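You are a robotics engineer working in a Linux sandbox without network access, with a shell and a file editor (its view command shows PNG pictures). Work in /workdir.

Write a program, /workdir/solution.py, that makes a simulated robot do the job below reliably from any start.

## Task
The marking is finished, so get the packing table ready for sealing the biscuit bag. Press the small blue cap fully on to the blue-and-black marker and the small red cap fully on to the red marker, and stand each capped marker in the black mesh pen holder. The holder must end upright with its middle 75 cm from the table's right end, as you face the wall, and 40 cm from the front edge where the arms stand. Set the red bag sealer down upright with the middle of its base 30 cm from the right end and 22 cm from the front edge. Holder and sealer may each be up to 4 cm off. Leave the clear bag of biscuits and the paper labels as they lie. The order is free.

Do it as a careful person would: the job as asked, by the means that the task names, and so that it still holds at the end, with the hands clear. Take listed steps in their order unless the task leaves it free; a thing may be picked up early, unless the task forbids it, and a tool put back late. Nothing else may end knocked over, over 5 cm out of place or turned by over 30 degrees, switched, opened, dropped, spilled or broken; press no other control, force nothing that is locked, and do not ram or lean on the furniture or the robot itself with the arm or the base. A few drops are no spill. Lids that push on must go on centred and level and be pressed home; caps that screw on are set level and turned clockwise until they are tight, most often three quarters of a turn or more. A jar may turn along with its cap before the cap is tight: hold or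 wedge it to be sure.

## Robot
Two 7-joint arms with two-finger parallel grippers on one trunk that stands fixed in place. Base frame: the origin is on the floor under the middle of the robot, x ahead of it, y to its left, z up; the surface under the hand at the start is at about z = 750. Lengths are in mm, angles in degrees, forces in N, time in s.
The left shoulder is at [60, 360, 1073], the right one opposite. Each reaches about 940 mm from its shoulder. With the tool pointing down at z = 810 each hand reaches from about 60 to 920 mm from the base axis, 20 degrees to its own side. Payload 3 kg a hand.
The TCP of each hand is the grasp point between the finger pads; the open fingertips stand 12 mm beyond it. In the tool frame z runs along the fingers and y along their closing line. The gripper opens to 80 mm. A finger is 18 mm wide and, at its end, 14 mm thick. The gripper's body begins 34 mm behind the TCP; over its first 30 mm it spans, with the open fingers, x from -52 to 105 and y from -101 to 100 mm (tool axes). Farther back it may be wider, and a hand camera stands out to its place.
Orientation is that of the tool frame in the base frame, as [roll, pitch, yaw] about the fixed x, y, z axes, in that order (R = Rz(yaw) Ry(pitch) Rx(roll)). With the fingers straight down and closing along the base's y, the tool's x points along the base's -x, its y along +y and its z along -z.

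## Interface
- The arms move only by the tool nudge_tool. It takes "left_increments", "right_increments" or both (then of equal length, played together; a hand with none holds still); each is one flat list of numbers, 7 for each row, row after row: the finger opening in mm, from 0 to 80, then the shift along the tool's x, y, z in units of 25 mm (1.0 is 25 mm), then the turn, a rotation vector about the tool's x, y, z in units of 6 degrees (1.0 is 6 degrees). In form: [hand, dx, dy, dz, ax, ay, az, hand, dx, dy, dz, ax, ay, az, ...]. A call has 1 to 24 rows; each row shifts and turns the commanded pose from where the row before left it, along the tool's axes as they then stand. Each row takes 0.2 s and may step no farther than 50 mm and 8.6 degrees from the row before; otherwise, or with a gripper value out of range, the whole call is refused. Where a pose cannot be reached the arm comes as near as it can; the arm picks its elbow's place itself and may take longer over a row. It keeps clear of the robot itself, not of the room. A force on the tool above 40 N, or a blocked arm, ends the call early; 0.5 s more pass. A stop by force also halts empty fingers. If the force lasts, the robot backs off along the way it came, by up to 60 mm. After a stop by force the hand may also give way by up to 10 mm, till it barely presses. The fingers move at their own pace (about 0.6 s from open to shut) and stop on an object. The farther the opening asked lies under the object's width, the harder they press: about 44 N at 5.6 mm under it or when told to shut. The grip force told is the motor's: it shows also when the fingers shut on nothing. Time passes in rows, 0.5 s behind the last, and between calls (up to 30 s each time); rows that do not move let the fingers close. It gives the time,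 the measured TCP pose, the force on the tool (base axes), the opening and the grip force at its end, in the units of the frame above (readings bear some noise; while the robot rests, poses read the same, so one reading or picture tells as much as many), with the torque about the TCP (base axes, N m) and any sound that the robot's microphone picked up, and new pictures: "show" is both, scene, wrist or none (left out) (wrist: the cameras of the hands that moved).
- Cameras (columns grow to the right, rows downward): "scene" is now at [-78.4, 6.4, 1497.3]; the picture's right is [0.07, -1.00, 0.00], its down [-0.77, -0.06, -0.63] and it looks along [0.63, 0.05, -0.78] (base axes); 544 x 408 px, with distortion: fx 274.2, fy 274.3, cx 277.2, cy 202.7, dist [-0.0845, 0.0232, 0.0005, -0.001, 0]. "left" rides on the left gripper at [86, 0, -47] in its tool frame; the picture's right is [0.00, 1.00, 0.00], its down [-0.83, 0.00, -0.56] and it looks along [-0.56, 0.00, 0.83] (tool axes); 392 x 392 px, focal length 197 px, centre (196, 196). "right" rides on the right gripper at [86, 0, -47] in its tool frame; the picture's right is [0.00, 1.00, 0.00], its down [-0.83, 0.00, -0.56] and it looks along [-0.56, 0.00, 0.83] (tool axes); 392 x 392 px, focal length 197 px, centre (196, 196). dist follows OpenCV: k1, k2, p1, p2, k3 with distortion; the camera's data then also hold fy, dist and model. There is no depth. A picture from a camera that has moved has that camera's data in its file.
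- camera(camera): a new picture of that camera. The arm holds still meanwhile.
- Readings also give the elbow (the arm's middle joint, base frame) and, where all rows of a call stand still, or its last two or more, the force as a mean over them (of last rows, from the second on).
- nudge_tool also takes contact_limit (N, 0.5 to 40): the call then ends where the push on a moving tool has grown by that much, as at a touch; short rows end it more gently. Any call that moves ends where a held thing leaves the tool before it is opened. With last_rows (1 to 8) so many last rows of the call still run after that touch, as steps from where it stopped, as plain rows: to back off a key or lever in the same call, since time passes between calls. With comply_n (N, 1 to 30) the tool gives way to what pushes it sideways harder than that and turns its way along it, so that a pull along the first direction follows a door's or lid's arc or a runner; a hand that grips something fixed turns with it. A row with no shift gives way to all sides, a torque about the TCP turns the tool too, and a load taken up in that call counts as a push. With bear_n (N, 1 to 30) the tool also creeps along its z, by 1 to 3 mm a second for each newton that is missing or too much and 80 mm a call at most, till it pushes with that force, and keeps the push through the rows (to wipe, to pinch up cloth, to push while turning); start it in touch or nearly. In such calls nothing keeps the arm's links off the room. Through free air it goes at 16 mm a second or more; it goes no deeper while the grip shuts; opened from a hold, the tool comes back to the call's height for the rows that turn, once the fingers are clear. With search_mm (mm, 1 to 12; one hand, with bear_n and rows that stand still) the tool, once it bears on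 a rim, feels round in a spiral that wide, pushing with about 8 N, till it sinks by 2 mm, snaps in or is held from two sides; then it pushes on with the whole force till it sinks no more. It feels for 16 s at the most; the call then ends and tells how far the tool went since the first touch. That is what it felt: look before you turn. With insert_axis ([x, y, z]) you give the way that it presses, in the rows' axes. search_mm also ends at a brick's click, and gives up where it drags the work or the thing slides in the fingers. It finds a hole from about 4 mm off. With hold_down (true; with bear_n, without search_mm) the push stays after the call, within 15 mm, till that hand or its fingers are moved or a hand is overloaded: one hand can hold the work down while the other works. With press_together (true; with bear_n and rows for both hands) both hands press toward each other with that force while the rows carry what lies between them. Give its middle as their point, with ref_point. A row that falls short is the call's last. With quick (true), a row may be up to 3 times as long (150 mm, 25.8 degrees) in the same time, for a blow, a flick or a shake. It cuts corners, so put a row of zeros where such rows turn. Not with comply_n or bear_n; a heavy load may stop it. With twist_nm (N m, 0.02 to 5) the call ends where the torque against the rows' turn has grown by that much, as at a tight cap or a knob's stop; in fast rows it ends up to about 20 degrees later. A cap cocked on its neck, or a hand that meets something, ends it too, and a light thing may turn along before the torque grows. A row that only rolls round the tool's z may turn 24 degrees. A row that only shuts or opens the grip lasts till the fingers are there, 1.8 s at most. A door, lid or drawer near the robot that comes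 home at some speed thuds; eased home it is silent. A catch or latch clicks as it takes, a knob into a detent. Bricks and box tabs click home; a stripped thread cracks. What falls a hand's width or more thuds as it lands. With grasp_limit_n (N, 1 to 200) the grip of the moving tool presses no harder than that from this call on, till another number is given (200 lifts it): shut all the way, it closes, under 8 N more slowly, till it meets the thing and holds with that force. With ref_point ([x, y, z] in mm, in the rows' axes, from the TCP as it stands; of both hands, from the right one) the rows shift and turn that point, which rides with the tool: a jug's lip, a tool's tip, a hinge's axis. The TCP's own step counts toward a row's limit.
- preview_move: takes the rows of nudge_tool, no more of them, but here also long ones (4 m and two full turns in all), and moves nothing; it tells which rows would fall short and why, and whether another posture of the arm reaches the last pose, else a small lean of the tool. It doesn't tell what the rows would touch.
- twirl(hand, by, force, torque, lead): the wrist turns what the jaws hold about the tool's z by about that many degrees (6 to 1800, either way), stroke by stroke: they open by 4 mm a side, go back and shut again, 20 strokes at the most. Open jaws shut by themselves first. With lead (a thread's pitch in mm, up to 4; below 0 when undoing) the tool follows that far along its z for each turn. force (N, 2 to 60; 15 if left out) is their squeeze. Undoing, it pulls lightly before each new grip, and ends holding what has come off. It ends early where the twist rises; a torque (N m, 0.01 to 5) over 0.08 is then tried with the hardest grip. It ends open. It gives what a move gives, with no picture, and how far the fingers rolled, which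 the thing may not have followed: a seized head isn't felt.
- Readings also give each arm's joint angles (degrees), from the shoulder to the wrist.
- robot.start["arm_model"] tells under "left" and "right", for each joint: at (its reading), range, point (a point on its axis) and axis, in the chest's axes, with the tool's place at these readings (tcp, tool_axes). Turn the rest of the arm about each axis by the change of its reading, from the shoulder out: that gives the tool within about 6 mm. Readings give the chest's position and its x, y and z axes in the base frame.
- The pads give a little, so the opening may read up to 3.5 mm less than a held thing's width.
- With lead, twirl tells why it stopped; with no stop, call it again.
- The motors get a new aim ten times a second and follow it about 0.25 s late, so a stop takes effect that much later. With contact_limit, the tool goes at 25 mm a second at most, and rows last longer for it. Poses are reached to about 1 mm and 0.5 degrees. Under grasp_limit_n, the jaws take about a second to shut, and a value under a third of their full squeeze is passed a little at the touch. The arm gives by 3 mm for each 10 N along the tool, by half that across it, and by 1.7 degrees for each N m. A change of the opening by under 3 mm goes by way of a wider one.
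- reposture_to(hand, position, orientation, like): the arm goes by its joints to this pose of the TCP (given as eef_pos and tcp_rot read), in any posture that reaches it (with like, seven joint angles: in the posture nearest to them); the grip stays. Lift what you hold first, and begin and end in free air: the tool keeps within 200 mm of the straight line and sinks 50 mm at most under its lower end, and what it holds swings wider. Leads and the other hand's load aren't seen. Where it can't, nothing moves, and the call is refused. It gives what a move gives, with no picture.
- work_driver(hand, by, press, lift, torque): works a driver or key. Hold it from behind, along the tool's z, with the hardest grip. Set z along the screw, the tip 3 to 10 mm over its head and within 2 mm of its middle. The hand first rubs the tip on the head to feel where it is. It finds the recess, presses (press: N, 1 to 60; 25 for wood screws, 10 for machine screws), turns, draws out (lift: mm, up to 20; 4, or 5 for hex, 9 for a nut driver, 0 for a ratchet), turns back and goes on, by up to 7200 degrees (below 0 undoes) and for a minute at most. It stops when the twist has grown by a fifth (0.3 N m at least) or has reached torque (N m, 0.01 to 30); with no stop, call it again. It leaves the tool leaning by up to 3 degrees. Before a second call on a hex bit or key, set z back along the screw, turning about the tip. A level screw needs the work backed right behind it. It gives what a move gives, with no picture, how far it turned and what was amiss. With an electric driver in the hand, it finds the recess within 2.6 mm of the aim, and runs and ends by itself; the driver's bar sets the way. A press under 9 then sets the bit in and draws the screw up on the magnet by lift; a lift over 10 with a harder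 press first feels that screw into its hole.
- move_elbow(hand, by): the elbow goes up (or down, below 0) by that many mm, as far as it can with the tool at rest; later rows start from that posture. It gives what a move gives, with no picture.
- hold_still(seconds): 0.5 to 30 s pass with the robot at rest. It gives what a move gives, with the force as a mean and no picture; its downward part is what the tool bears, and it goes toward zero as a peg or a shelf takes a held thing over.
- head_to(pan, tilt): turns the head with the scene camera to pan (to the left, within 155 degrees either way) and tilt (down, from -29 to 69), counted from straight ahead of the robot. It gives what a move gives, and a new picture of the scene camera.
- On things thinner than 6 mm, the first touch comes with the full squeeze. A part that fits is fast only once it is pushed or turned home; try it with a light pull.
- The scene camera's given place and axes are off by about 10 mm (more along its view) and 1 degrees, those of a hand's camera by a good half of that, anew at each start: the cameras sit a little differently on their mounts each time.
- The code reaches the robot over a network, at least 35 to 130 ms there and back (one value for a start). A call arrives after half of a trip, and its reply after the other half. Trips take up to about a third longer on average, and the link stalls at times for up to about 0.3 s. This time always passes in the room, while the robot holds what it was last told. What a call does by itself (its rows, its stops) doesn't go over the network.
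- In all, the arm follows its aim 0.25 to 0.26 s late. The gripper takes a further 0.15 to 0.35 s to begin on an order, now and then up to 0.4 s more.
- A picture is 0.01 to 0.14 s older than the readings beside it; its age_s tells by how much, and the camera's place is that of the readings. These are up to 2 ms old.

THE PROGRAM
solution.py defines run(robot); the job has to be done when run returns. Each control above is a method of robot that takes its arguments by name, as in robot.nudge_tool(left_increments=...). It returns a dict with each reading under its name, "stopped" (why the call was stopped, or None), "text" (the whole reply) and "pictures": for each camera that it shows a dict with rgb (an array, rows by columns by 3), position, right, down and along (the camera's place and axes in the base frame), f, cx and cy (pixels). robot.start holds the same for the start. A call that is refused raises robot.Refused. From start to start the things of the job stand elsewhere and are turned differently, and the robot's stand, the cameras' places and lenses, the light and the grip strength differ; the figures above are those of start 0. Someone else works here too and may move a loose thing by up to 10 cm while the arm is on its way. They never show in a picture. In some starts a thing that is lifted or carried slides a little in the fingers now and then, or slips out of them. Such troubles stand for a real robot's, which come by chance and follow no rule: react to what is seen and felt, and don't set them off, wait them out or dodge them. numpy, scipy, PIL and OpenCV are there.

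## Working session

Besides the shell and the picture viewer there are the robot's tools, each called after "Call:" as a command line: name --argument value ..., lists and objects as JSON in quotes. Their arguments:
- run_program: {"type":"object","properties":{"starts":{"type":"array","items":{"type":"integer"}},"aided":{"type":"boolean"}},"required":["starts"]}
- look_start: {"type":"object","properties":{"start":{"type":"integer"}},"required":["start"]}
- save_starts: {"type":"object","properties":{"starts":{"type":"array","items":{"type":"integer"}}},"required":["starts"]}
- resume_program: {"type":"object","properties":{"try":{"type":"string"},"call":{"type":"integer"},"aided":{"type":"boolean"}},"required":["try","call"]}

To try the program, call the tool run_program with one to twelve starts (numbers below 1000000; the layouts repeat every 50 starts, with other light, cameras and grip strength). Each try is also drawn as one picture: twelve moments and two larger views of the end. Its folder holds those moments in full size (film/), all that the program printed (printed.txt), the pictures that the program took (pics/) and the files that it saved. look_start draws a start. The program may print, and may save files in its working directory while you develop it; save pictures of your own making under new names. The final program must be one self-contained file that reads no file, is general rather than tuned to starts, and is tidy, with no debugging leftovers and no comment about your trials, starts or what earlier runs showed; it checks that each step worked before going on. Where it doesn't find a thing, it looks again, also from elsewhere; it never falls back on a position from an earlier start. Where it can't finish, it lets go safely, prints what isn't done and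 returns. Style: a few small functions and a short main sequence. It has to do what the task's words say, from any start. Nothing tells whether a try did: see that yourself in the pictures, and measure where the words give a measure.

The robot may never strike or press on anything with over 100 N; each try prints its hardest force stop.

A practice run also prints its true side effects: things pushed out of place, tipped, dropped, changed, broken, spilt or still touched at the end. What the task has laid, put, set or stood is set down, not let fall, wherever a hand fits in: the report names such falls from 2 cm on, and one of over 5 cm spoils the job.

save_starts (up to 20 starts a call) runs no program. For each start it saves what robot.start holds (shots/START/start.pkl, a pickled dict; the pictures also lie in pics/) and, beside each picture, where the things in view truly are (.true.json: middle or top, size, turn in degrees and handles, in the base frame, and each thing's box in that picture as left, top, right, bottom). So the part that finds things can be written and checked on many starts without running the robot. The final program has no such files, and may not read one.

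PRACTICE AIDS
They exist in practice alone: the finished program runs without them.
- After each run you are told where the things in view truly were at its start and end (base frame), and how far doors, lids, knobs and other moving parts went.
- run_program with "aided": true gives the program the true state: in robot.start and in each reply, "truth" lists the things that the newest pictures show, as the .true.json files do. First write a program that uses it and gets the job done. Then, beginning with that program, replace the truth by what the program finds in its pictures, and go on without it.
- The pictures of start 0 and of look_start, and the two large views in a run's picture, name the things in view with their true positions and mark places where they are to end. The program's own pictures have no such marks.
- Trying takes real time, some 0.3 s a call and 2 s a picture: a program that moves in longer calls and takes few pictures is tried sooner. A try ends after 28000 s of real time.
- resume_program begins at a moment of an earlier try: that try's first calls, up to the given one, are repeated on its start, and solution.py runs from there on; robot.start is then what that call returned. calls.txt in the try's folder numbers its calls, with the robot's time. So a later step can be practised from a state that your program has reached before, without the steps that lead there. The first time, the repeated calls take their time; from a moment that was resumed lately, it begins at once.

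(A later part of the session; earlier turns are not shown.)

```bash
cd /workdir && cat solution.py | head -520
```

```text
"""Get the packing table ready: cap both markers, stand them in the pen holder, place holder and sealer.

Lengths are in mm and angles in degrees; a pose is a 4 x 4 matrix in the base frame.
"""
from collections import Counter
from contextlib import suppress
from copy import copy
from itertools import product

import cv2
import numpy as np
from scipy.optimize import least_squares
from scipy.spatial import ConvexHull
from scipy.spatial.distance import cdist
from scipy.spatial.transform import Rotation

TABLE_Z, TABLE_DEPTH, WORK_WIDTH = 750.0, 730.0, 1200.0
GOALS = {"holder": (400.0, 750.0), "sealer": (220.0, 300.0)}  # from the front edge, from the right end
X, Y, Z = np.eye(3)
inv, norm = np.linalg.inv, np.linalg.norm


class Setback(Exception):
    """A step did not work; the robot looks again and has another go."""


class NoWay(Setback):
    """An arm has no clear way to any of the poses asked for."""


# ---------------------------------------------------------------- poses

def pose(at=(0, 0, 0), turn=(0, 0, 0)):
    """The pose at a point, turned by a rotation vector."""
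    T = np.eye(4)
    T[:3, :3] = cv2.Rodrigues(np.radians(np.asarray(turn, float)))[0]
    T[:3, 3] = at
    return T


def aimed(at, z, x):
    """The pose at a point with this z axis and its x axis as near as can be to x."""
    z = np.asarray(z, float) / norm(z)
    y = np.cross(z, x)
    y /= norm(y)
    T = pose(at)
    T[:3, :3] = np.column_stack([np.cross(y, z), y, z])
    return T


def place(T, points):
    return np.asarray(points, float) @ T[:3, :3].T + T[:3, 3]


def turn_between(A, B):
    """The rotation vector, in base axes, that takes A's axes to B's."""
    return Rotation.from_matrix(B[:3, :3] @ A[:3, :3].T).as_rotvec(degrees=True)


def apart(A, B):
    return norm(A[:3, 3] - B[:3, 3])


def heading(direction):
    return np.degrees(np.arctan2(direction[1], direction[0]))


def hand_down(at, yaw=0.0, pitch=0.0):
    """Fingers down, camera toward the robot at yaw 0; pitch swings the fingers away from the camera."""
    return pose(at, Z * yaw) @ pose(turn=Y * (180 - pitch))


# ---------------------------------------------------------------- the things and their shapes

def rod(*rings):
    """A round convex solid along z from (z, radius) pairs."""
    angles = np.linspace(0, 2 * np.pi, 16, endpoint=False)
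    return np.array([[r * np.cos(a), r * np.sin(a), z] for z, r in rings for a in angles])


def box(xs, ys, zs):
    return np.array(list(product(xs, ys, zs)), float)


def rounded_square(half, z, corner=10.0):
    ring = pose(turn=Z * 11.25)[:3, :3] @ rod((z, corner)).T
    return ring.T + np.sign(ring.T) * [half - corner, half - corner, 0]


def pad_shape(opening):
    """The dark finger pads, in the tool frame."""
    half = np.array([[9.5, 0.5, -6.1], [9.7, 8.7, -6.4], [7.1, 3.9, 9.7], [8.5, 9.4, 8.3], [6.9, -0.3, 9.8]])
    pad = np.vstack([half, half * [-1, 1, 1]]) + [0.7, opening / 2, 0]
    return [("dark", pad), ("dark", pad * [1, -1, 1])]


def finger_solids(opening, sides=(1, -1)):
    """What the fingers hide, in the tool frame."""
    y = opening / 2
    tip = box((-9.5, 9.5), (y, y + 15), (-9, 10))
    root = np.vstack([box((-10, 10), (y + 7, y + 20), (-7,)), box((-11, 11), (y + 6, y + 28), (-24, -35))])
    return [solid * [1, side, 1] for solid in (tip, root) for side in sides]


# A marker's z points to its tip and a cap's z out of its mouth; holder and sealer stand on z = 0.
TIP, MOUTH, CAP_SEAT = 65.0, 13.5, 56.0
HOLDER_RIM, HOLDER_FLOOR = 92.0, 4.0
SEALER_ARM = pose((-98, 0, 69), Y * 17.2)
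END_FOR_END = pose(turn=Y * 180)
SEATED = pose(Z * CAP_SEAT) @ END_FOR_END
CAP = rod((-MOUTH, 4.1), (-12, 4.4), (MOUTH, 4.8))
DIRECTIONS = np.array([d / norm(d) for d in box(*[range(-2, 3)] * 3) if abs(d).max() == 2])


class Thing:
    """A thing on the table: convex solids, each with the tint that sets it off, and where it is."""

    def __init__(self, kind, colour, width, shape, berth=0.0):
        self.kind, self.colour, self.width, self.berth = kind, colour, width, berth
        self.small = kind in ("marker", "cap")
        self.name = f"{colour} {kind}" if self.small else kind
        self.pose = None
        self.capped = self.seated = False  # a marker's cap is on it; and it was heard to snap home
        self.in_holder = None
        self.reshape(shape)

    def reshape(self, shape):
        self.shape, self.planes = shape, []
        for _, solid in shape:
            normals = np.vstack([ConvexHull(solid).equations[:, :3], DIRECTIONS])
            normals = np.unique(normals.round(4), axis=0)
            self.planes.append((normals.T, (solid @ normals.T).max(axis=0)))
        points = np.vstack([np.linspace(solid[:, None], solid, 13).reshape(-1, 3) for _, solid in shape])
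        cell = max(6, norm(np.ptp(points, axis=0)) / 16)
        self.filling = points[np.unique((points / cell).round(), axis=0, return_index=True)[1]]

    def set_capped(self, capped):
        self.capped, self.seated = capped, self.seated and capped
        self.reshape(marker_shape(self.colour, capped))

    def distance(self, points):
        local = place(inv(self.pose), points)
        gaps = [(local @ normals - offsets).max(axis=1) for normals, offsets in self.planes]
        return np.min(gaps, axis=0) - self.berth


def marker_shape(colour, capped=False):
    front = (colour, place(SEATED, CAP)) if capped else ("dark", rod((42, 3.1), (50, 3.1), (56, 1.7)))
    return [(colour, rod((-TIP, 4.2), (-42, 5.1), (-18, 4.6))),
            ("any", rod((-18, 4.5), (42, 4.5))), front]


def known_things():
    holder = np.vstack([rounded_square(37, 0), rounded_square(41.5, 89), rounded_square(40.5, HOLDER_RIM)])
    base = np.vstack([box((-117, 117), (-34.5, 34.5), (3, 40)), box((-116, 116), (-27, 27), (57,))])
    arm = np.vstack([box((-10, 10), (-11, 11), (-8,)), box((-10, 10), (-18, 18), (220,))])
    things = [Thing("sealer", "red", 36.5, [("red", base), ("red", place(SEALER_ARM, arm))], berth=10),
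              Thing("holder", "dark", 2.3, [("dark", holder)])]
    things += [Thing("marker", colour, 8.4, marker_shape(colour)) for colour in ("blue", "red")]
    things += [Thing("cap", colour, 9.6, [(colour, CAP)]) for colour in ("blue", "red")]
    things += [Thing("bag", "yellow", 0, [("yellow", rod((0, 70), (26, 55)))]),
               Thing("wall", "any", 0, [("any", box((TABLE_DEPTH, 2000), (-2000, 3000), (0, 1500)))])]
    return {thing.name: thing for thing in things}


# ---------------------------------------------------------------- seeing

# The share of a thing's silhouette, and the number of its points, that must lie on edges for it to count as found.
LEAST_FIT = {"sealer": (0.5, 25), "holder": (0.65, 25), "marker": (0.42, 55), "cap": (0.42, 11)}


class View:
    """A picture, the pose of its camera, and maps of how strongly each tint shows."""

    def __init__(self, picture, camera):
        self.camera, self.f = camera, picture["f"]
        self.middle = np.array([picture["cx"], picture["cy"]]) - 0.5
        rgb = cv2.GaussianBlur(picture["rgb"].astype(np.float32), (0, 0), 0.6)
        rgb /= np.median(rgb[:len(rgb) * 3 // 5].reshape(-1, 3), axis=0) + 1
        r, g, b = cv2.split(rgb)
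        self.tint = {"red": np.maximum(r - 1.5 * g, -0.6), "blue": np.maximum(b - 1.5 * g, -0.6),
                     "dark": -(r + g + b) / 3, "any": g, "table": np.log((r + b + 0.1) / (2 * g + 0.1))}
        self.patches = {"red": r > 1.45 * np.maximum(g, b) + 0.06, "blue": b > 1.2 * np.maximum(g, r) + 0.05,
                        "dark": cv2.blur(rgb.max(axis=2), (5, 5)) < 0.3,
                        "yellow": (np.minimum(r, g) > 1.5 * b + 0.05) & (g > 0.7 * r),
                        "green": (g > 1.12 * b + 0.05) & (g > 0.99 * r)}
        usual = cv2.medianBlur((g * 100).clip(0, 255).astype(np.uint8), 31) / 100
        plain = (abs(g - usual) < 0.3 * usual) & (self.tint["table"] > -0.06)
        self.bare = (plain & ~np.any(list(self.patches.values()), axis=0)).astype(np.float32)
        without_lines = cv2.morphologyEx(g, cv2.MORPH_CLOSE, np.ones((7, 7)))
        self.thin = cv2.dilate((g < 0.75 * without_lines).astype(np.float32), None)
        self.clear = np.ones(g.shape, np.float32)

    def relative_to(self, frame):
        view = copy(self)
        view.camera = inv(frame) @ self.camera
        return view

    def local(self, points):
        return (points - self.camera[:3, 3]) @ self.camera[:3, :3]

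    def pixels(self, points):
        local = self.local(points)
        return local[..., :2] / np.maximum(local[..., 2:], 5) * self.f + self.middle

    def on_level(self, pixels, z):
        """Where the rays through these pixels meet the level z."""
        rays = np.insert((pixels - self.middle) / self.f, 2, 1, axis=-1) @ self.camera[:3, :3].T
        return self.camera[:3, 3] + rays * ((z - self.camera[2, 3]) / np.minimum(rays[..., 2:], -0.05))

    def hull(self, solid):
        return cv2.convexHull(self.pixels(solid).clip(-3000, 3000).astype(np.float32))

    def hide(self, solids):
        for solid in solids:
            if self.local(solid)[:, 2].max() > 20:
                cv2.fillConvexPoly(self.clear, self.hull(solid).round().astype(np.int32), 0)


def sample(image, pixels):
    flat = pixels.astype(np.float32).reshape(-1, pixels.shape[-2], 2)
    return cv2.remap(image, flat, None, cv2.INTER_LINEAR).reshape(pixels.shape[:-1])


def outline(view, shape, T):
    """For each solid: its tint, points of its silhouette (thing's frame) and their outward normals (picture)."""
    solids = [place(T, solid) for _, solid in shape]
    if min(view.local(solid)[:, 2].min() for solid in solids) < 15:
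        return
    hulls = [view.hull(solid) for solid in solids]
    for k, (tint, solid) in enumerate(shape):
        flat = view.pixels(solids[k])
        ring = cv2.convexHull(flat.astype(np.float32), returnPoints=False)[:, 0]
        sides = flat[np.roll(ring, -1)] - flat[ring]
        lengths = norm(sides, axis=1) + 1e-9
        ends = np.cumsum(lengths)
        count = int(np.clip(ends[-1] / 2, 12, 70))
        along = (np.arange(count) + 0.5) * ends[-1] / count
        side = np.searchsorted(ends, along)
        share = ((ends[side] - along) / lengths[side])[:, None]
        points = share * solid[ring[side]] + (1 - share) * solid[np.roll(ring, -1)[side]]
        normals = (sides[:, ::-1] * [1, -1] / lengths[:, None])[side]
        outer = np.array([all(cv2.pointPolygonTest(hull, tuple(p), False) < 0
                              for hull in hulls[:k] + hulls[k + 1:])
                          for p in view.pixels(place(T, points)) + normals * 0.7])
        if outer.any():
            yield tint, points[outer], normals[outer]


def contrast(view, tint, pixels, normals, span):
    """How much more of the tint lies just inside these pixels than just outside."""
    step = sample(view.tint[tint], pixels - normals * span) - sample(view.tint[tint], pixels + normals * span)
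    seen = np.minimum(*(sample(view.clear, pixels + normals * s) for s in (-span, span))) > 0.9
    return (abs(step) if tint == "any" else step) * seen, seen


def scan(shape, views, T, shifts, span):
    """The best of the shifted poses by the contrast along the silhouette, and its score."""
    total, count = np.zeros(len(shifts)), np.zeros(len(shifts))
    for view in views:
        for tint, points, normals in outline(view, shape, T):
            step, seen = contrast(view, tint, view.pixels(place(T, points) + shifts[:, None]), normals, span)
            total += step.clip(-0.3, 0.6).sum(axis=1)
            count += seen.sum(axis=1)
    scores = total / (count + 0.3 * count.max() + 1)
    return scores.max(), pose(shifts[scores.argmax()]) @ T


def edges(views, shape, T, reach):
    """Match points of the silhouette to the nearest strong edges, up to so many pixels away."""
    steps = np.arange(-reach, reach + 0.1, 0.5)
    for view in views:
        for tint, points, normals in outline(view, shape, T):
            pixels = view.pixels(place(T, points))
            step, seen = contrast(view, tint, pixels[:, None] + normals[:, None] * steps[:, None],
                                  normals[:, None], 1.0)
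            best = (step * np.exp(-0.5 * (steps / reach) ** 2)).argmax(axis=1)
            strength = step[np.arange(len(best)), best]
            peak = (step - 0.6 * strength[:, None]).clip(0) * (abs(steps - steps[best, None]) < 2.1)
            offset = peak @ steps / (peak.sum(axis=1) + 1e-9)
            keep = seen[:, abs(steps) < 1.1].all(axis=1)
            weight = ((strength - 0.04) / 0.12).clip(0, 1)
            yield view, points[keep], normals[keep], (pixels + normals * offset[:, None])[keep], weight[keep]


def fit(shape, views, T, slack, reaches=(6, 3, 2, 2), within=1.3):
    """Fit a pose to the views. slack gives how far it may be off along and about its own axes (0: not at all).

    Returns the pose, the share of its visible silhouette that lies on edges, and how many points that is.
    """
    slack = np.asarray(slack, float)
    free, x = np.diag(slack)[slack > 0], np.zeros(np.count_nonzero(slack))

    def moved(x):
        return T @ pose(*(x @ free).reshape(2, 3))

    def misses(x, matches):
        P = moved(x)
        return [((view.pixels(place(P, points)) - found) * normals).sum(axis=1)
                for view, points, normals, found, _ in matches]

    for reach in reaches:
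        matches = list(edges(views, shape, moved(x), reach))
        weights = np.concatenate([[]] + [match[4] for match in matches])
        if len(weights) < 8:
            return T, 0.0, 0
        x = least_squares(lambda x: np.r_[np.concatenate(misses(x, matches)) * weights, x], x,
                          bounds=(-2.5, 2.5), loss="cauchy", f_scale=max(0.7, reach / 4), x_scale="jac", max_nfev=12).x
    good = (abs(np.concatenate(misses(x, matches))) < within) & (weights > 0.4)
    return moved(x), good.mean(), good.sum()


def grid(*axes):
    return box(*[np.arange(-reach, reach + 0.01, step) for reach, step in axes])


def camera_pose(picture):
    return aimed(picture["position"], picture["along"], picture["right"])


def find_mount(pictures, opening, mount):
    """The camera's true pose in the tool frame, from where the finger pads show, and how well they fit."""
    views = [View(picture, np.eye(4)) for picture in pictures]
    shape = pad_shape(opening)
    _, tool = scan(shape, views, inv(mount), grid((13, 1.3), (13, 1.3), (39, 3)), 3)
    shape = [(tint, place(tool, solid)) for tint, solid in shape]
    shift, share, _ = fit(shape, views, np.eye(4), (8, 8, 20, 0.12, 0.12, 0.3))
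    return inv(shift @ tool), share


def table_edge(views, T, offsets, span):
    """How clearly, and at which of the offsets along T's x, the table's colour begins over this span of T's y."""
    ground = place(T, box(offsets, span, (0,))).reshape(len(offsets), -1, 3)
    total = count = 0
    for view in views:
        pixels = view.pixels(ground)
        tint = sample(view.tint["table"], pixels)
        seen = (sample(view.clear, pixels) > 0.9) & (abs(tint) < 0.2)
        both = seen[6:] & seen[:-6]
        total = total + ((tint[6:] - tint[:-6]).clip(-0.08, 0.08) * both).sum(axis=1)
        count = count + both.sum(axis=1)
    scores = np.convolve(total / (count + 60), np.ones(5) / 5, "same")
    return scores.max(), offsets[3 + scores.argmax()]


def find_table(views):
    """The pose of the table's front right corner, or None: its front edge is before the robot, its end to the right."""
    found = []
    for yaw in range(-10, 11, 2):
        T = pose(Z * TABLE_Z, Z * yaw)
        front, x = table_edge(views, T, np.arange(120, 560, 3), np.arange(-400, 500, 3))
        end, y = table_edge(views, T @ pose(turn=Z * 90), np.arange(-1000, -300, 3), -x - np.arange(0, TABLE_DEPTH, 3))
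        found.append((front + end, min(front, end), T @ pose((x, y, 0))))
    _, clearness, T = max(found, key=lambda f: f[0])
    return T if clearness > 0.025 else None


def blobs(view, colour, z, areas):
    """Patches of a colour whose area on the level z is in this range: their middles and headings."""
    _, labels, stats, _ = cv2.connectedComponentsWithStats((view.patches[colour] * view.clear).astype(np.uint8))
    for k in 1 + np.flatnonzero(stats[1:, 4] >= 4):
        points = view.on_level(np.argwhere(labels == k)[:, ::-1].astype(float), z)
        middle = points.mean(axis=0)
        if areas[0] < len(points) * (view.local(middle)[2] / view.f) ** 2 < areas[1]:
            yield middle, heading(np.linalg.svd(points - middle, full_matrices=False)[2][0])


def lying(at, yaw):
    return aimed((*at[:2], TABLE_Z + 4.9), pose(turn=Z * yaw)[:3, 0], Z)


def guesses(thing, view):
    """For each patch that could be the thing: its middle, poses to start from, and how far to look around them."""
    if thing.kind == "sealer":
        for at, _ in blobs(view, "red", TABLE_Z + 70, (4000, 90000)):
            yield at, [pose((*at[:2], TABLE_Z), Z * yaw) for yaw in range(0, 360, 12)], (108, 9)
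    elif thing.kind == "holder":
        for at, _ in blobs(view, "dark", TABLE_Z + 35, (1800, 25000)):
            yield at, [pose((*at[:2], TABLE_Z), Z * yaw) for yaw in range(0, 90, 9)], (64, 4)
    elif thing.kind == "marker":
        for at, yaw in blobs(view, thing.colour, TABLE_Z + 5, (130, 1000)):
            turns = [yaw + flip + off for flip in (0, 180) for off in (-8, -4, 0, 4, 8)]
            yield at, [lying(at, turn) @ pose(Z * 41.5) for turn in turns], (8, 2)
    else:
        for at, _ in blobs(view, thing.colour, TABLE_Z + MOUTH, (20, 520)):
            yield at, [aimed(at, -Z, X)], (8, 2)
        for at, yaw in blobs(view, thing.colour, TABLE_Z + 5, (60, 520)):
            yield at, [lying(at, yaw + off) for off in (-15, 0, 15)], (6, 2)


def is_lying(T):
    return abs(T[2, 2]) < 0.5


def on_table(thing, T):
    """The nearest pose in which the thing rests on the table."""
    if thing.kind in ("sealer", "holder"):
        return aimed((*T[:2, 3], TABLE_Z), Z, T[:3, 0])
    if thing.kind == "cap" and not is_lying(T):
        return aimed((*T[:2, 3], TABLE_Z + MOUTH), -Z, X)
    return lying(T[:3, 3], heading(T[:2, 2]))


def on_work_area(table, point, inset=-40):
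    depth, width, _ = place(inv(table), point)
    return inset < depth < TABLE_DEPTH - max(inset, 0) and inset < width < WORK_WIDTH


def coloured(thing, views, T, start, end):
    """The share of this stretch of a rod's axis that shows the rod's colour, over the views that see it."""
    points = place(T, np.outer(range(start, end, 2), Z))
    seen = np.array([sample(view.clear, view.pixels(points)) > 0.9 for view in views])
    shown = np.array([sample(view.patches[thing.colour].astype(np.float32), view.pixels(points)) for view in views])
    return (shown * seen).sum() / (seen.sum() + 1e-9)


def has_its_colour(thing, view, T):
    """Whether a rod is coloured where it should be, unlike a piece of cord with much the same outline."""
    rear, middle, front = (coloured(thing, [view], T, *stretch) for stretch in ((-62, -43), (-9, 10), (47, 66)))
    return (middle if thing.kind == "cap" else max(rear, front) - middle) > 0.6


def fit_on_table(thing, views, T):
    if not thing.small:
        return fit(thing.shape, views, T, (15, 15, 0, 0, 0, 12), (7, 5, 4, 3), 2.5)
    T, share, count = fit(thing.shape, views, T, (0, 15, 15, 12, 0, 0) if is_lying(T) else (15, 15, 0, 0, 0, 0))
    return (T, share, count) if any(has_its_colour(thing, view, T) for view in views) else (T, 0.0, 0)


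def find(thing, views, table, others):
    """The pose of a thing on the table, or None. Patches that are part of the other things are passed over."""
    found = [] if thing.pose is None else [fit_on_table(thing, views, on_table(thing, thing.pose))]
    tried = []
    for view in [] if found and found[0][1] > 0.8 and found[0][2] > 20 else views:
        taken = [view.hull(place(other.pose, solid)) for other in others for _, solid in other.shape
                 if other.colour == thing.colour or other.kind in ("sealer", "holder")]
        for at, poses, around in guesses(thing, view):
            if (on_work_area(table, at)
                    and all(cv2.pointPolygonTest(hull, tuple(view.pixels(at)), True) < -1.5 for hull in taken)
                    and all(norm(at - before) > 0.5 * around[0] for before in tried)):
                tried.append(at)
                shifts = grid(around, around, (0, 1))
                _, T = max((scan(thing.shape, views, T, shifts, 1 + around[1] / 3) for T in poses), key=lambda s: s[0])
                found.append(fit_on_table(thing, views, T))
    T, share, count = max(found, key=lambda f: f[1] ** 2 * min(f[2], 40), default=(None, 0, 0))
    if share < LEAST_FIT[thing.kind][0] or count < LEAST_FIT[thing.kind][1]:
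        return None
    if thing.kind == "cap" and thing.pose is not None and T[:3, 2] @ thing.pose[:3, 2] < -0.7:
        return T @ END_FOR_END  # a lying cap's ends look alike, so it keeps the way round that it was thought to have
    return T


def clutter(views, points):
    """The share of these points of the table that the views do not show to be bare."""
    seen = sum(sample(view.clear, view.pixels(points)) for view in views)
    bare = sum(sample(view.bare * view.clear, view.pixels(points)) for view in views)
    return 1 - (bare / (seen + 1e-9)).mean(axis=-1)


def find_patches(views, table, colour, height, areas):
    """The points of the table at which the views show patches of this colour and size."""
    spots = [(*at[:2], TABLE_Z) for view in views for at, _ in blobs(view, colour, TABLE_Z + height, areas)
             if on_work_area(table, at, inset=40)]
    return np.reshape(spots, (-1, 3))


def cord_crosses(views, bag):
    """Whether a thin dark line, the sealer's cord, runs right through the heap of biscuits."""
    reach = np.r_[-130:-70:3, 70:130:3]
    lines = np.array([place(bag @ pose(turn=Z * turn), box(reach, (aside,), (3,)))
                      for turn in range(0, 180, 2) for aside in range(-60, 61, 3)])
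    return any(sample(view.thin * view.clear, view.pixels(lines)).mean(axis=1).max() > 0.6 for view in views)


def find_hold(shape, views, hold, give, swing):
    """How a rod sits between the fingers, from views in the tool frame.

    It may have slid along the tool's x and z by give, and turned about the closing line by swing.
    """
    shifts = grid((give[0], 2), (0, 1), (give[1], 2))
    starts = [(scan(shape, views, pose(turn=Y * angle) @ hold, shifts, 1.5), angle)
              for angle in range(-swing, swing + 1, 3)]
    (_, best), _ = max(starts, key=lambda s: s[0][0] * (1 - abs(s[1]) / 150 - apart(s[0][1], hold) / 400))
    fits = []
    for T in (hold, best):
        shift, share, count = fit([(tint, place(T, solid)) for tint, solid in shape], views, np.eye(4),
                                  np.array([give[0], 0, give[1], 0, swing, 0]) / 4, (3, 2, 2))
        fits.append((count * (1.1 if T is hold else 1), share, shift @ T))
    _, share, T = max(fits, key=lambda f: f[0])
    return T if share > 0.4 else hold


# ---------------------------------------------------------------- the arms

OPEN, FINGERTIP, ARM_GAP = 80.0, 12.4, 28.0
HAND_BALLS = np.array([(0, y, z, 33) for y in (-69, -35, 0, 35, 69) for z in (-67, -96)]
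                      + [(0, y, -50, 16) for y in (-86, -52, -17, 17, 52, 86)]
                      + [(86, 0, -57, 22), (55, 0, -68, 22), (0, 0, -140, 50), (0, 0, -195, 55)], float)


def raised(T, by):
    return pose(Z * by) @ T


def glide(A, B, step=40.0, laps=0):
    """The poses of the rows from A to B: a straight line, swinging the tool's axis and rolling about it."""
    axis = np.cross(A[:3, 2], B[:3, 2])
    swing = axis / (norm(axis) + 1e-12) * np.degrees(np.arctan2(norm(axis), A[:3, 2] @ B[:3, 2]))
    roll = heading((inv(pose(turn=swing) @ A) @ B)[:2, 0])
    roll -= 360 * laps * np.sign(roll)
    count = int(np.ceil(max(apart(A, B) / step, (norm(swing) + abs(roll)) / min(8.0, 2 + step / 5)) - 1e-6))
    path = []
    for share in np.linspace(0, 1, count + 1)[1:]:
        path.append(pose(turn=swing * share) @ A @ pose(turn=Z * roll * share))
        path[-1][:3, 3] = A[:3, 3] + (B[:3, 3] - A[:3, 3]) * share
    return path


def legs(poses):
    return [T for A, B in zip(poses, poses[1:]) for T in glide(A, B, 25)]
```

```bash
cd /workdir && sed -n 520,950p solution.py
```

```text
    return [T for A, B in zip(poses, poses[1:]) for T in glide(A, B, 25)]


class Arm:
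    """One arm with its gripper and camera. It may hold a thing (load) at a pose in the tool frame (hold)."""

    def __init__(self, cell, side):
        start = cell.robot.start
        self.cell, self.side, self.outward = cell, side, 1 if side == "left" else -1
        self.model = {key: np.array(value, float) for key, value in start["arm_model"][side].items()}
        self.chest = aimed(start["chest position"], start["chest axes"][2], start["chest axes"][0])
        self.shoulder = place(self.chest, self.model["point"][0])
        self.opening, self.load, self.hold, self.taken_at = OPEN, None, None, None
        self.given = self.mount = inv(self.pose) @ camera_pose(start["pictures"][side])

    def read(self, what):
        return np.array(self.cell.readings[f"{self.side}_{what}"], float)

    @property
    def pose(self):
        return pose(self.read("eef_pos"), Rotation.from_euler("xyz", self.read("tcp_rot"), True).as_rotvec(True))

    @property
    def other(self):
        return self.cell.right if self.side == "left" else self.cell.left

    # -- where it can go

    def chain(self, joints):
        """The tool's pose, and a point and the axis of each joint, at these joint angles."""
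        T, points, axes = self.chest, [], []
        for point, axis, angle in zip(self.model["point"], self.model["axis"], joints - self.model["at"]):
            points.append(place(T, point))
            axes.append(T[:3, :3] @ axis)
            turn = pose(turn=axis * angle)
            turn[:3, 3] = point - turn[:3, :3] @ point
            T = T @ turn
        tool = aimed(self.model["tcp"], self.model["tool_axes"][2], self.model["tool_axes"][0])
        return T @ tool, np.array(points), np.array(axes)

    def solve(self, goal, joints):
        """Joint angles near these that reach the goal well inside their ranges, or None."""
        low, high = self.model["range"].T
        for _ in range(6):
            T, points, axes = self.chain(joints)
            miss = np.r_[(goal[:3, 3] - T[:3, 3]) / 300, np.radians(turn_between(T, goal))]
            if norm(miss) < 0.006:
                return joints if (low + 8 < joints).all() and (joints < high - 8).all() and joints[3] > 42 else None
            jacobian = np.hstack([np.cross(axes, T[:3, 3] - points) / 300, axes]).T
            joints = joints + np.degrees(jacobian.T @ np.linalg.solve(jacobian @ jacobian.T + 0.002 * np.eye(6), miss))
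        return None

    def hand_balls(self, opening):
        """Balls (x, y, z, radius) that fill the hand and what it holds, in the tool frame."""
        fingers = [(x, side * (opening / 2 + y), z, r) for side in (1, -1)
                   for x, y, z, r in ((-3, 7, 5, 7.4), (3, 7, 5, 7.4), (0, 10, -10, 11), (0, 14, -25, 13))]
        load = np.insert(place(self.hold, self.load.filling), 3, 0, axis=1) if self.load else np.zeros((0, 4))
        return np.vstack([HAND_BALLS, fingers, load])

    def link_balls(self, joints):
        _, points, _ = self.chain(joints)
        links = [np.linspace(points[a], points[b], count) for a, b, count in ((1, 3, 4), (3, 5, 7))]
        return np.insert(np.vstack(links), 3, 66, axis=1)

    def balls(self, path, opening):
        hand = self.hand_balls(opening)
        return np.vstack([np.column_stack([place(T, hand[:, :3]), hand[:, 3]]) for T in path])

    def body(self):
        return np.vstack([self.balls([self.pose], self.read("gripper_width")),
                          self.link_balls(self.read("joint angles"))])

    def room(self, balls, ignore=()):
        """How far the balls stay from the things on the table, the wall and the other arm."""
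        points, radii = balls[:, :3], balls[:, 3]
        gaps = [thing.distance(points) for thing in self.cell.obstacles() if thing not in ignore]
        if self.other not in ignore:
            other = self.other.body()
            gaps.append((cdist(points, other[:, :3]) - other[:, 3]).min(axis=1) - ARM_GAP)
        return min(((gap - radii).min() for gap in gaps), default=np.inf)

    def trace(self, path, joints):
        """The joint angles along a path, or None if it leaves the arm's reach."""
        angles = [joints]
        for T in path:
            angles.append(self.solve(T, angles[-1]))
            if angles[-1] is None:
                return None
        return angles

    def follow(self, path, joints, margin, opening, ignore=()):
        """The joint angles at the end of a path that is in reach and clear by the margin, else None."""
        if not path:
            return joints
        balls = self.balls(path, opening)
        if (balls[:, 2] - balls[:, 3]).min() < TABLE_Z - 4 or self.room(balls, ignore) < margin:
            return None
        angles = self.trace(path, joints)
        if angles and self.room(np.vstack([self.link_balls(q) for q in angles[1:]]), ignore) >= margin:
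            return angles[-1]
        return None

    def can_do(self, poses, margin, opening, ignore=()):
        """Whether the arm, coming from its usual posture, could pass straight through these poses."""
        path = poses[:1] + legs(poses)
        if self.room(self.balls(path, opening), ignore) < margin:
            return False
        usual = self.model["at"]
        ways = (self.trace(glide(self.chain(usual)[0], poses[0], 80, laps), usual) for laps in (0, 1))
        return any(way and self.follow(path, way[-1], margin, opening, ignore) is not None for way in ways)

    def routes(self, goal, step):
        """Paths to the goal, low ones first, then ones by way of the arm's own side. A load goes straight if it can."""
        start = self.pose
        top = max(start[2, 3], goal[2, 3])
        heights = ([0, top] if self.load else [top, 0]) + [top + rise for rise in (30, 70, 130, 200, 290)]
        for aside, height, laps in product((False, True), heights, (0, 1)):
            up, over = (raised(T, max(0, height - T[2, 3])) for T in (start, goal))
            middle = up.copy()
            if aside:
                middle[:2, 3] = 470, 260 * self.outward
            yield (glide(start, up, step) + glide(up, middle, step) + glide(middle, over, step, laps)
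                   + glide(over, goal, step))

    def plan(self, options, opening, ignore=(), step=40.0):
        """Of options (a pose to go to, then poses to pass straight through), the first that has a clear way.

        Returns its number and the path to its first pose. The straight legs may touch what is to be ignored.
        """
        joints, present = self.read("joint angles"), self.room(self.body())
        for margin in (20, 8, 2):
            for number, poses in enumerate(options):
                if not self.can_do(poses, margin / 2, opening, ignore):
                    continue
                for path in self.routes(poses[0], step):
                    there = self.follow(path, joints, min(margin, present - 2), opening)
                    if there is not None and self.follow(legs(poses), there, margin / 2, opening, ignore) is not None:
                        return number, path
        raise NoWay(f"no clear way for the {self.side} arm")

    # -- moving

    def play(self, path, **options):
        """Run rows through these poses; returns why the arm was stopped, or None."""
        poses = [self.pose] + path
        steps = [inv(A) @ B for A, B in zip(poses, poses[1:])]
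        rows = [[self.opening, *T[:3, 3] / 25, *turn_between(np.eye(4), T) / 6] for T in steps]
        for first in range(0, len(rows), 24):
            increments = {f"{self.side}_increments": np.ravel(rows[first:first + 24]).tolist()}
            stopped = self.cell.call("nudge_tool", **increments, **options)["stopped"]
            for arm in (self, self.other):
                if arm.load and arm.read("gripper_width") < 0.4 * arm.load.width:
                    lost, arm.load = arm.load, None
                    self.cell.put(lost, on_table(lost, arm.pose @ arm.hold))  # kept clear of until it is seen again
                    raise Setback(f"the {lost.name} slipped out of the fingers")
            if stopped:
                return stopped
        return None

    def move(self, goal, step=40.0, **options):
        return self.play(glide(self.pose, goal, step), **options)

    def settle(self, goal, within=0.5):
        """Move, and mend the small miss that a move leaves."""
        for _ in range(4):
            if apart(self.pose, goal) < within and norm(turn_between(self.pose, goal)) < 2 * within:
                return
            if self.move(goal):
                raise Setback(f"the {self.side} arm met something")
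        if apart(self.pose, goal) > within + 2:
            raise Setback(f"the {self.side} arm fell short")

    def reach(self, options, ignore=(), step=40.0, **guard):
        """Go to the first pose of the first option that can be done, and return that option's number."""
        number, path = self.plan(options, self.read("gripper_width") if self.load else self.opening, ignore, step)
        if self.play(path, **guard):
            raise Setback(f"the {self.side} arm met something on its way")
        self.settle(options[number][0], 6)
        return number

    def set_fingers(self, opening):
        self.opening = opening
        self.play([self.pose] * 5)
        return float(self.read("gripper_width"))

    # -- looking

    def snap(self):
        return self.cell.robot.camera(camera=self.side)["pictures"][self.side]

    def calibrate(self, pictures):
        """Find the camera's true place on the hand from pictures taken with open fingers."""
        mount, share = find_mount(pictures, float(self.read("gripper_width")), self.given)
        if share > 0.5:
            self.mount = mount

    def view(self, picture):
        tool = camera_pose(picture) @ inv(self.given)
        view = View(picture, tool @ self.mount)
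        view.hide(place(tool, solid) for solid in finger_solids(self.read("gripper_width")))
        other = self.other.pose
        nearer = np.sign(place(inv(other), view.camera[:3, 3])[1])
        view.hide(place(other, solid) for solid in finger_solids(self.other.read("gripper_width"), [nearer]))
        return view

    def look(self):
        return self.view(self.snap())


# ---------------------------------------------------------------- the table as the robot knows it

# Places, yaws and pitches from which each hand looks over the table: first, and then if something is missing.
LOOKOUTS = ({"right": [((470, -430, 1110), 0, -30), ((620, -270, 1130), 0, -12)],
             "left": [((600, 100, 1110), -20, -12), ((470, 290, 1100), 0, -22)]},
            {"right": [((600, -480, 1110), -20, -10), ((700, -150, 1110), 30, -10), ((480, -200, 1110), 60, -15)],
             "left": [((660, 400, 1110), 20, -10), ((720, 160, 1110), -30, -10), ((450, 200, 1100), -60, -15)]})
WORK = ("sealer", "holder", "blue marker", "red marker", "blue cap", "red cap")
FILM = 60.0  # the bag's clear film hardly shows; it is given this much room round the biscuits
LABEL_ROOM = 170.0  # a marker that falls over should not reach a label


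class Cell:
    """The robot, its latest readings, and what it knows of the table."""

    def __init__(self, robot):
        self.robot, self.readings, self.snapped = robot, robot.start, False
        self.things, self.table, self.views, self.labels = known_things(), None, [], np.zeros((0, 3))
        self.left, self.right = Arm(self, "left"), Arm(self, "right")

    def call(self, control, **arguments):
        self.readings = getattr(self.robot, control)(**arguments)
        self.snapped |= any("heard" in line and "snap" in line for line in self.readings["text"].splitlines())
        return self.readings

    def obstacles(self):
        return [thing for thing in self.things.values() if thing.pose is not None]

    def stowed(self):
        return [thing for thing in self.things.values() if thing.in_holder is not None]

    def goal(self, thing):
        return place(self.table, (*GOALS[thing.name], 0))

    def near_labels(self, spots):
        """How far each of these points lies within the room that a label is given."""
        return LABEL_ROOM - cdist(spots, self.labels).min(axis=1, initial=LABEL_ROOM)

    def put(self, thing, T):
        thing.pose = T
        for marker in self.stowed() if thing.kind == "holder" else []:
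            marker.pose = None if T is None else T @ marker.in_holder

    def update(self, thing, views):
        """Find a thing in these views; returns whether it was found."""
        others = [other for other in self.obstacles() if other is not thing and other.name in WORK]
        T = find(thing, views, self.table, others)
        if T is not None:
            self.put(thing, T)
        return T is not None


def shows_in_holder(cell, marker, views, needed=2):
    """Whether so many views agree on a marker's colour above the holder; if so, it is entered as standing in it."""
    holder = cell.things["holder"]
    if holder.pose is None:
        return False
    points = grid((60, 3), (60, 3), (15, 3)) + Z * 118
    votes = sum(sample(view.patches[marker.colour] * view.clear, view.pixels(place(holder.pose, points)))
                for view in views)
    if votes.max() < needed - 0.7:
        return False
    if marker.in_holder is None:
        top = points[votes > votes.max() - 0.3].mean(axis=0)
        marker.in_holder = aimed(top * (1 - CAP_SEAT / norm(top)), top, X)
    cell.put(holder, holder.pose)
    return True


def locate_marker(cell, marker):
    """Look for a marker in the holder and on the table, and see whether its cap is on."""
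    def colour_at(start, end):
        return coloured(marker, cell.views, marker.pose, start, end)

    if marker.seated and shows_in_holder(cell, marker, cell.views):
        return True
    if marker.in_holder is not None:
        marker.pose = None
    if not cell.update(marker, cell.views):
        return marker.seated and shows_in_holder(cell, marker, cell.views, needed=1)
    marker.in_holder = None
    marker.set_capped(colour_at(47, 66) > 0.4)
    if marker.capped and colour_at(22, 39) > colour_at(-38, -21):
        marker.pose = marker.pose @ pose(Z * 4.5) @ END_FOR_END
    return True


def locate(cell, thing):
    """Look for a thing in the latest views of the table; returns whether it is accounted for."""
    if thing.kind == "marker":
        return locate_marker(cell, thing)
    if thing.kind == "cap" and cell.things[f"{thing.colour} marker"].capped:
        thing.pose = None
        return True
    return cell.update(thing, cell.views)


def survey(cell):
    """Look over the table until its corner and everything on it are found."""
    cell.views, missing = [], WORK
    for lookouts in LOOKOUTS:
        for arm in (cell.right, cell.left):
            cell.views += look_from(arm, lookouts[arm.side])
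        if cell.table is None:
            cell.table = cell.things["wall"].pose = find_table(cell.views)
        if cell.table is not None:
            biscuits = find_patches(cell.views, cell.table, "yellow", 10, (80, 9000))
            cell.things["bag"].pose = pose(np.median(biscuits, axis=0)) if len(biscuits) else None
            cell.labels = find_patches(cell.views, cell.table, "green", 2, (80, 700))
            missing = [name for name in WORK if not locate(cell, cell.things[name])]
        if not missing:
            return
    for name in missing:
        cell.things[name].in_holder = None
        cell.put(cell.things[name], None)
    if "sealer" in missing or "holder" in missing:
        raise Setback("not found: " + ", ".join(missing))


def look_from(arm, lookouts):
    pictures = []
    arm.opening = OPEN
    for at, yaw, pitch in lookouts:
        arm.reach([[hand_down(at + shift, yaw, pitch)] for shift in (0 * Z, 60 * Z, -90 * X, 200 * Y * arm.outward)])
        pictures.append(arm.snap())
    if arm.mount is arm.given:
        arm.calibrate(pictures)
    return [arm.view(picture) for picture in pictures]


def withdraw(arm):
    """Take the empty hand high up on its own side, and the arm back into its usual posture."""
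    home = hand_down((520, 330 * arm.outward, 1200))
    try:
        arm.reach([[home]])
    except NoWay:
        arm.move(raised(arm.pose, home[2, 3] - arm.pose[2, 3]), 5, contact_limit=6)
    with suppress(arm.cell.robot.Refused):
        arm.cell.call("reposture_to", hand=arm.side, position=home[:3, 3].tolist(), orientation=[180, 0, 180],
                      like=arm.model["at"].tolist())


def untwist(arm):
    """The elbow wanders from move to move; it is set right before it can get in the other arm's way."""
    if not arm.load and abs(arm.read("joint angles")[2]) > 30:
        withdraw(arm)


def stand_by(arm):
    """Take the arm out of the other one's way; with a thing in the hand it stays low."""
    untwist(arm)
    arm.reach([[hand_down((x, y * arm.outward, z), yaw * arm.outward)] for z, y, x, yaw
               in product((815, 900, 1100) if arm.load else (1100,), (400, 470), (520, 450), (-45, 0))])


def free_spots(cell, touching=True):
    """Points of the table between the arms, first those on bare table, far from things and from the front edge.

    The film counts for more where something is going to touch the table.
    """
    spots = place(cell.table, box(range(120, 301, 30), range(330, 841, 30), (0,)))
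    gaps = [thing.distance(spots) - FILM * (touching and thing.kind == "bag") for thing in cell.obstacles()]
    depths = place(inv(cell.table), spots)[:, 0]
    costs = (abs(spots[:, 1] + 40) / 5 - np.min(gaps, axis=0).clip(max=120) - depths.clip(max=200) / 2
             + 400 * clutter(cell.views, spots[:, None] + grid((72, 4), (72, 4), (0, 1))) + cell.near_labels(spots))
    return spots[np.argsort(costs)[:30]]


# ---------------------------------------------------------------- picking up and setting down

HOVER, LIFT, CORD_LIFT, CAP_GRIP = 70.0, 22.0, 110.0, 18.5
JAWS = {"marker": 21.0, "cap": 28.0, "holder": 34.0, "sealer": 72.0}


def tilted(T, pitches):
    return [T @ pose(turn=Y * pitch) for pitch in pitches]


def across(T, along, yaw, pitch):
    """The hand's pose for gripping a lying rod at this point along it, with the fingertips just off the table."""
    height = FINGERTIP * np.cos(np.radians(pitch)) + 8 * abs(np.sin(np.radians(pitch))) + 0.3
    return hand_down((*place(T, Z * along)[:2], TABLE_Z + height), heading(T[:2, 2]) + yaw, pitch)


def grasps(thing, T, only_to_move=False):
    """Poses of the hand for taking a thing from this pose, such that it can be worked with or only be moved."""
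    if thing.kind == "holder":
        walls = [T @ hand_down(place(pose(turn=Z * wall), (0, 38, HOLDER_RIM - 20)), wall + flip)
                 for wall, flip in product((0, 90, 180, 270), (0, 180))]
        return [G for wall in walls for G in tilted(wall, (0, 15, -15, 30, -30, 45))]
    if thing.kind == "sealer":
        top = T @ SEALER_ARM @ pose(Z * 195)
        sides = [aimed(top[:3, 3], -Z, T[:3, 0] * sign) for sign in (1, -1)]
        faces = [aimed(top[:3, 3], -top[:3, 2], T[:3, 1] * sign) for sign in (1, -1)]
        return [G for grip in sides + faces for G in tilted(grip, (0, 15, -15, 30, -30, 45, -45))]
    if not is_lying(T):
        return [hand_down((*T[:2, 3], TABLE_Z + CAP_GRIP), yaw, pitch)
                for yaw, pitch in product(range(0, 360, 20), (0, 12, -15, -30))]
    if only_to_move:
        return [across(T, along, yaw, pitch) for along, yaw, pitch
                in product((0, -30, 30) if thing.kind == "marker" else (0,), (0, 180), (0, 12, -20, -40))]
    if thing.kind == "cap":
        return [across(T, -5, 180, pitch) for pitch in (-42, -32)]
    if thing.seated:
        return [across(T, CAP_SEAT + 3, 0, pitch) for pitch in (-42, -32)]
    return [across(T, along, 0, pitch) for along, pitch in product((0, -18), (0, 12, -12, -24))]


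def awkwardness(arm, G):
    outward = (G[:3, 3] - arm.shoulder)[:2]
    return (norm(turn_between(hand_down(G[:3, 3], heading(outward)), G)) / 6
            + np.degrees(np.arccos(min(1, -G[2, 2]))) + norm(outward) / 20)


def sight(cell, thing, views):
    """Find a thing again in these views. The sealer is too big to be found anew from close by."""
    before = thing.pose
    if not cell.update(thing, views) or (thing.kind == "sealer" and apart(before, thing.pose) > 30):
        raise Setback(f"the {thing.name} is not where it was")


def on_bag(cell, thing):
```

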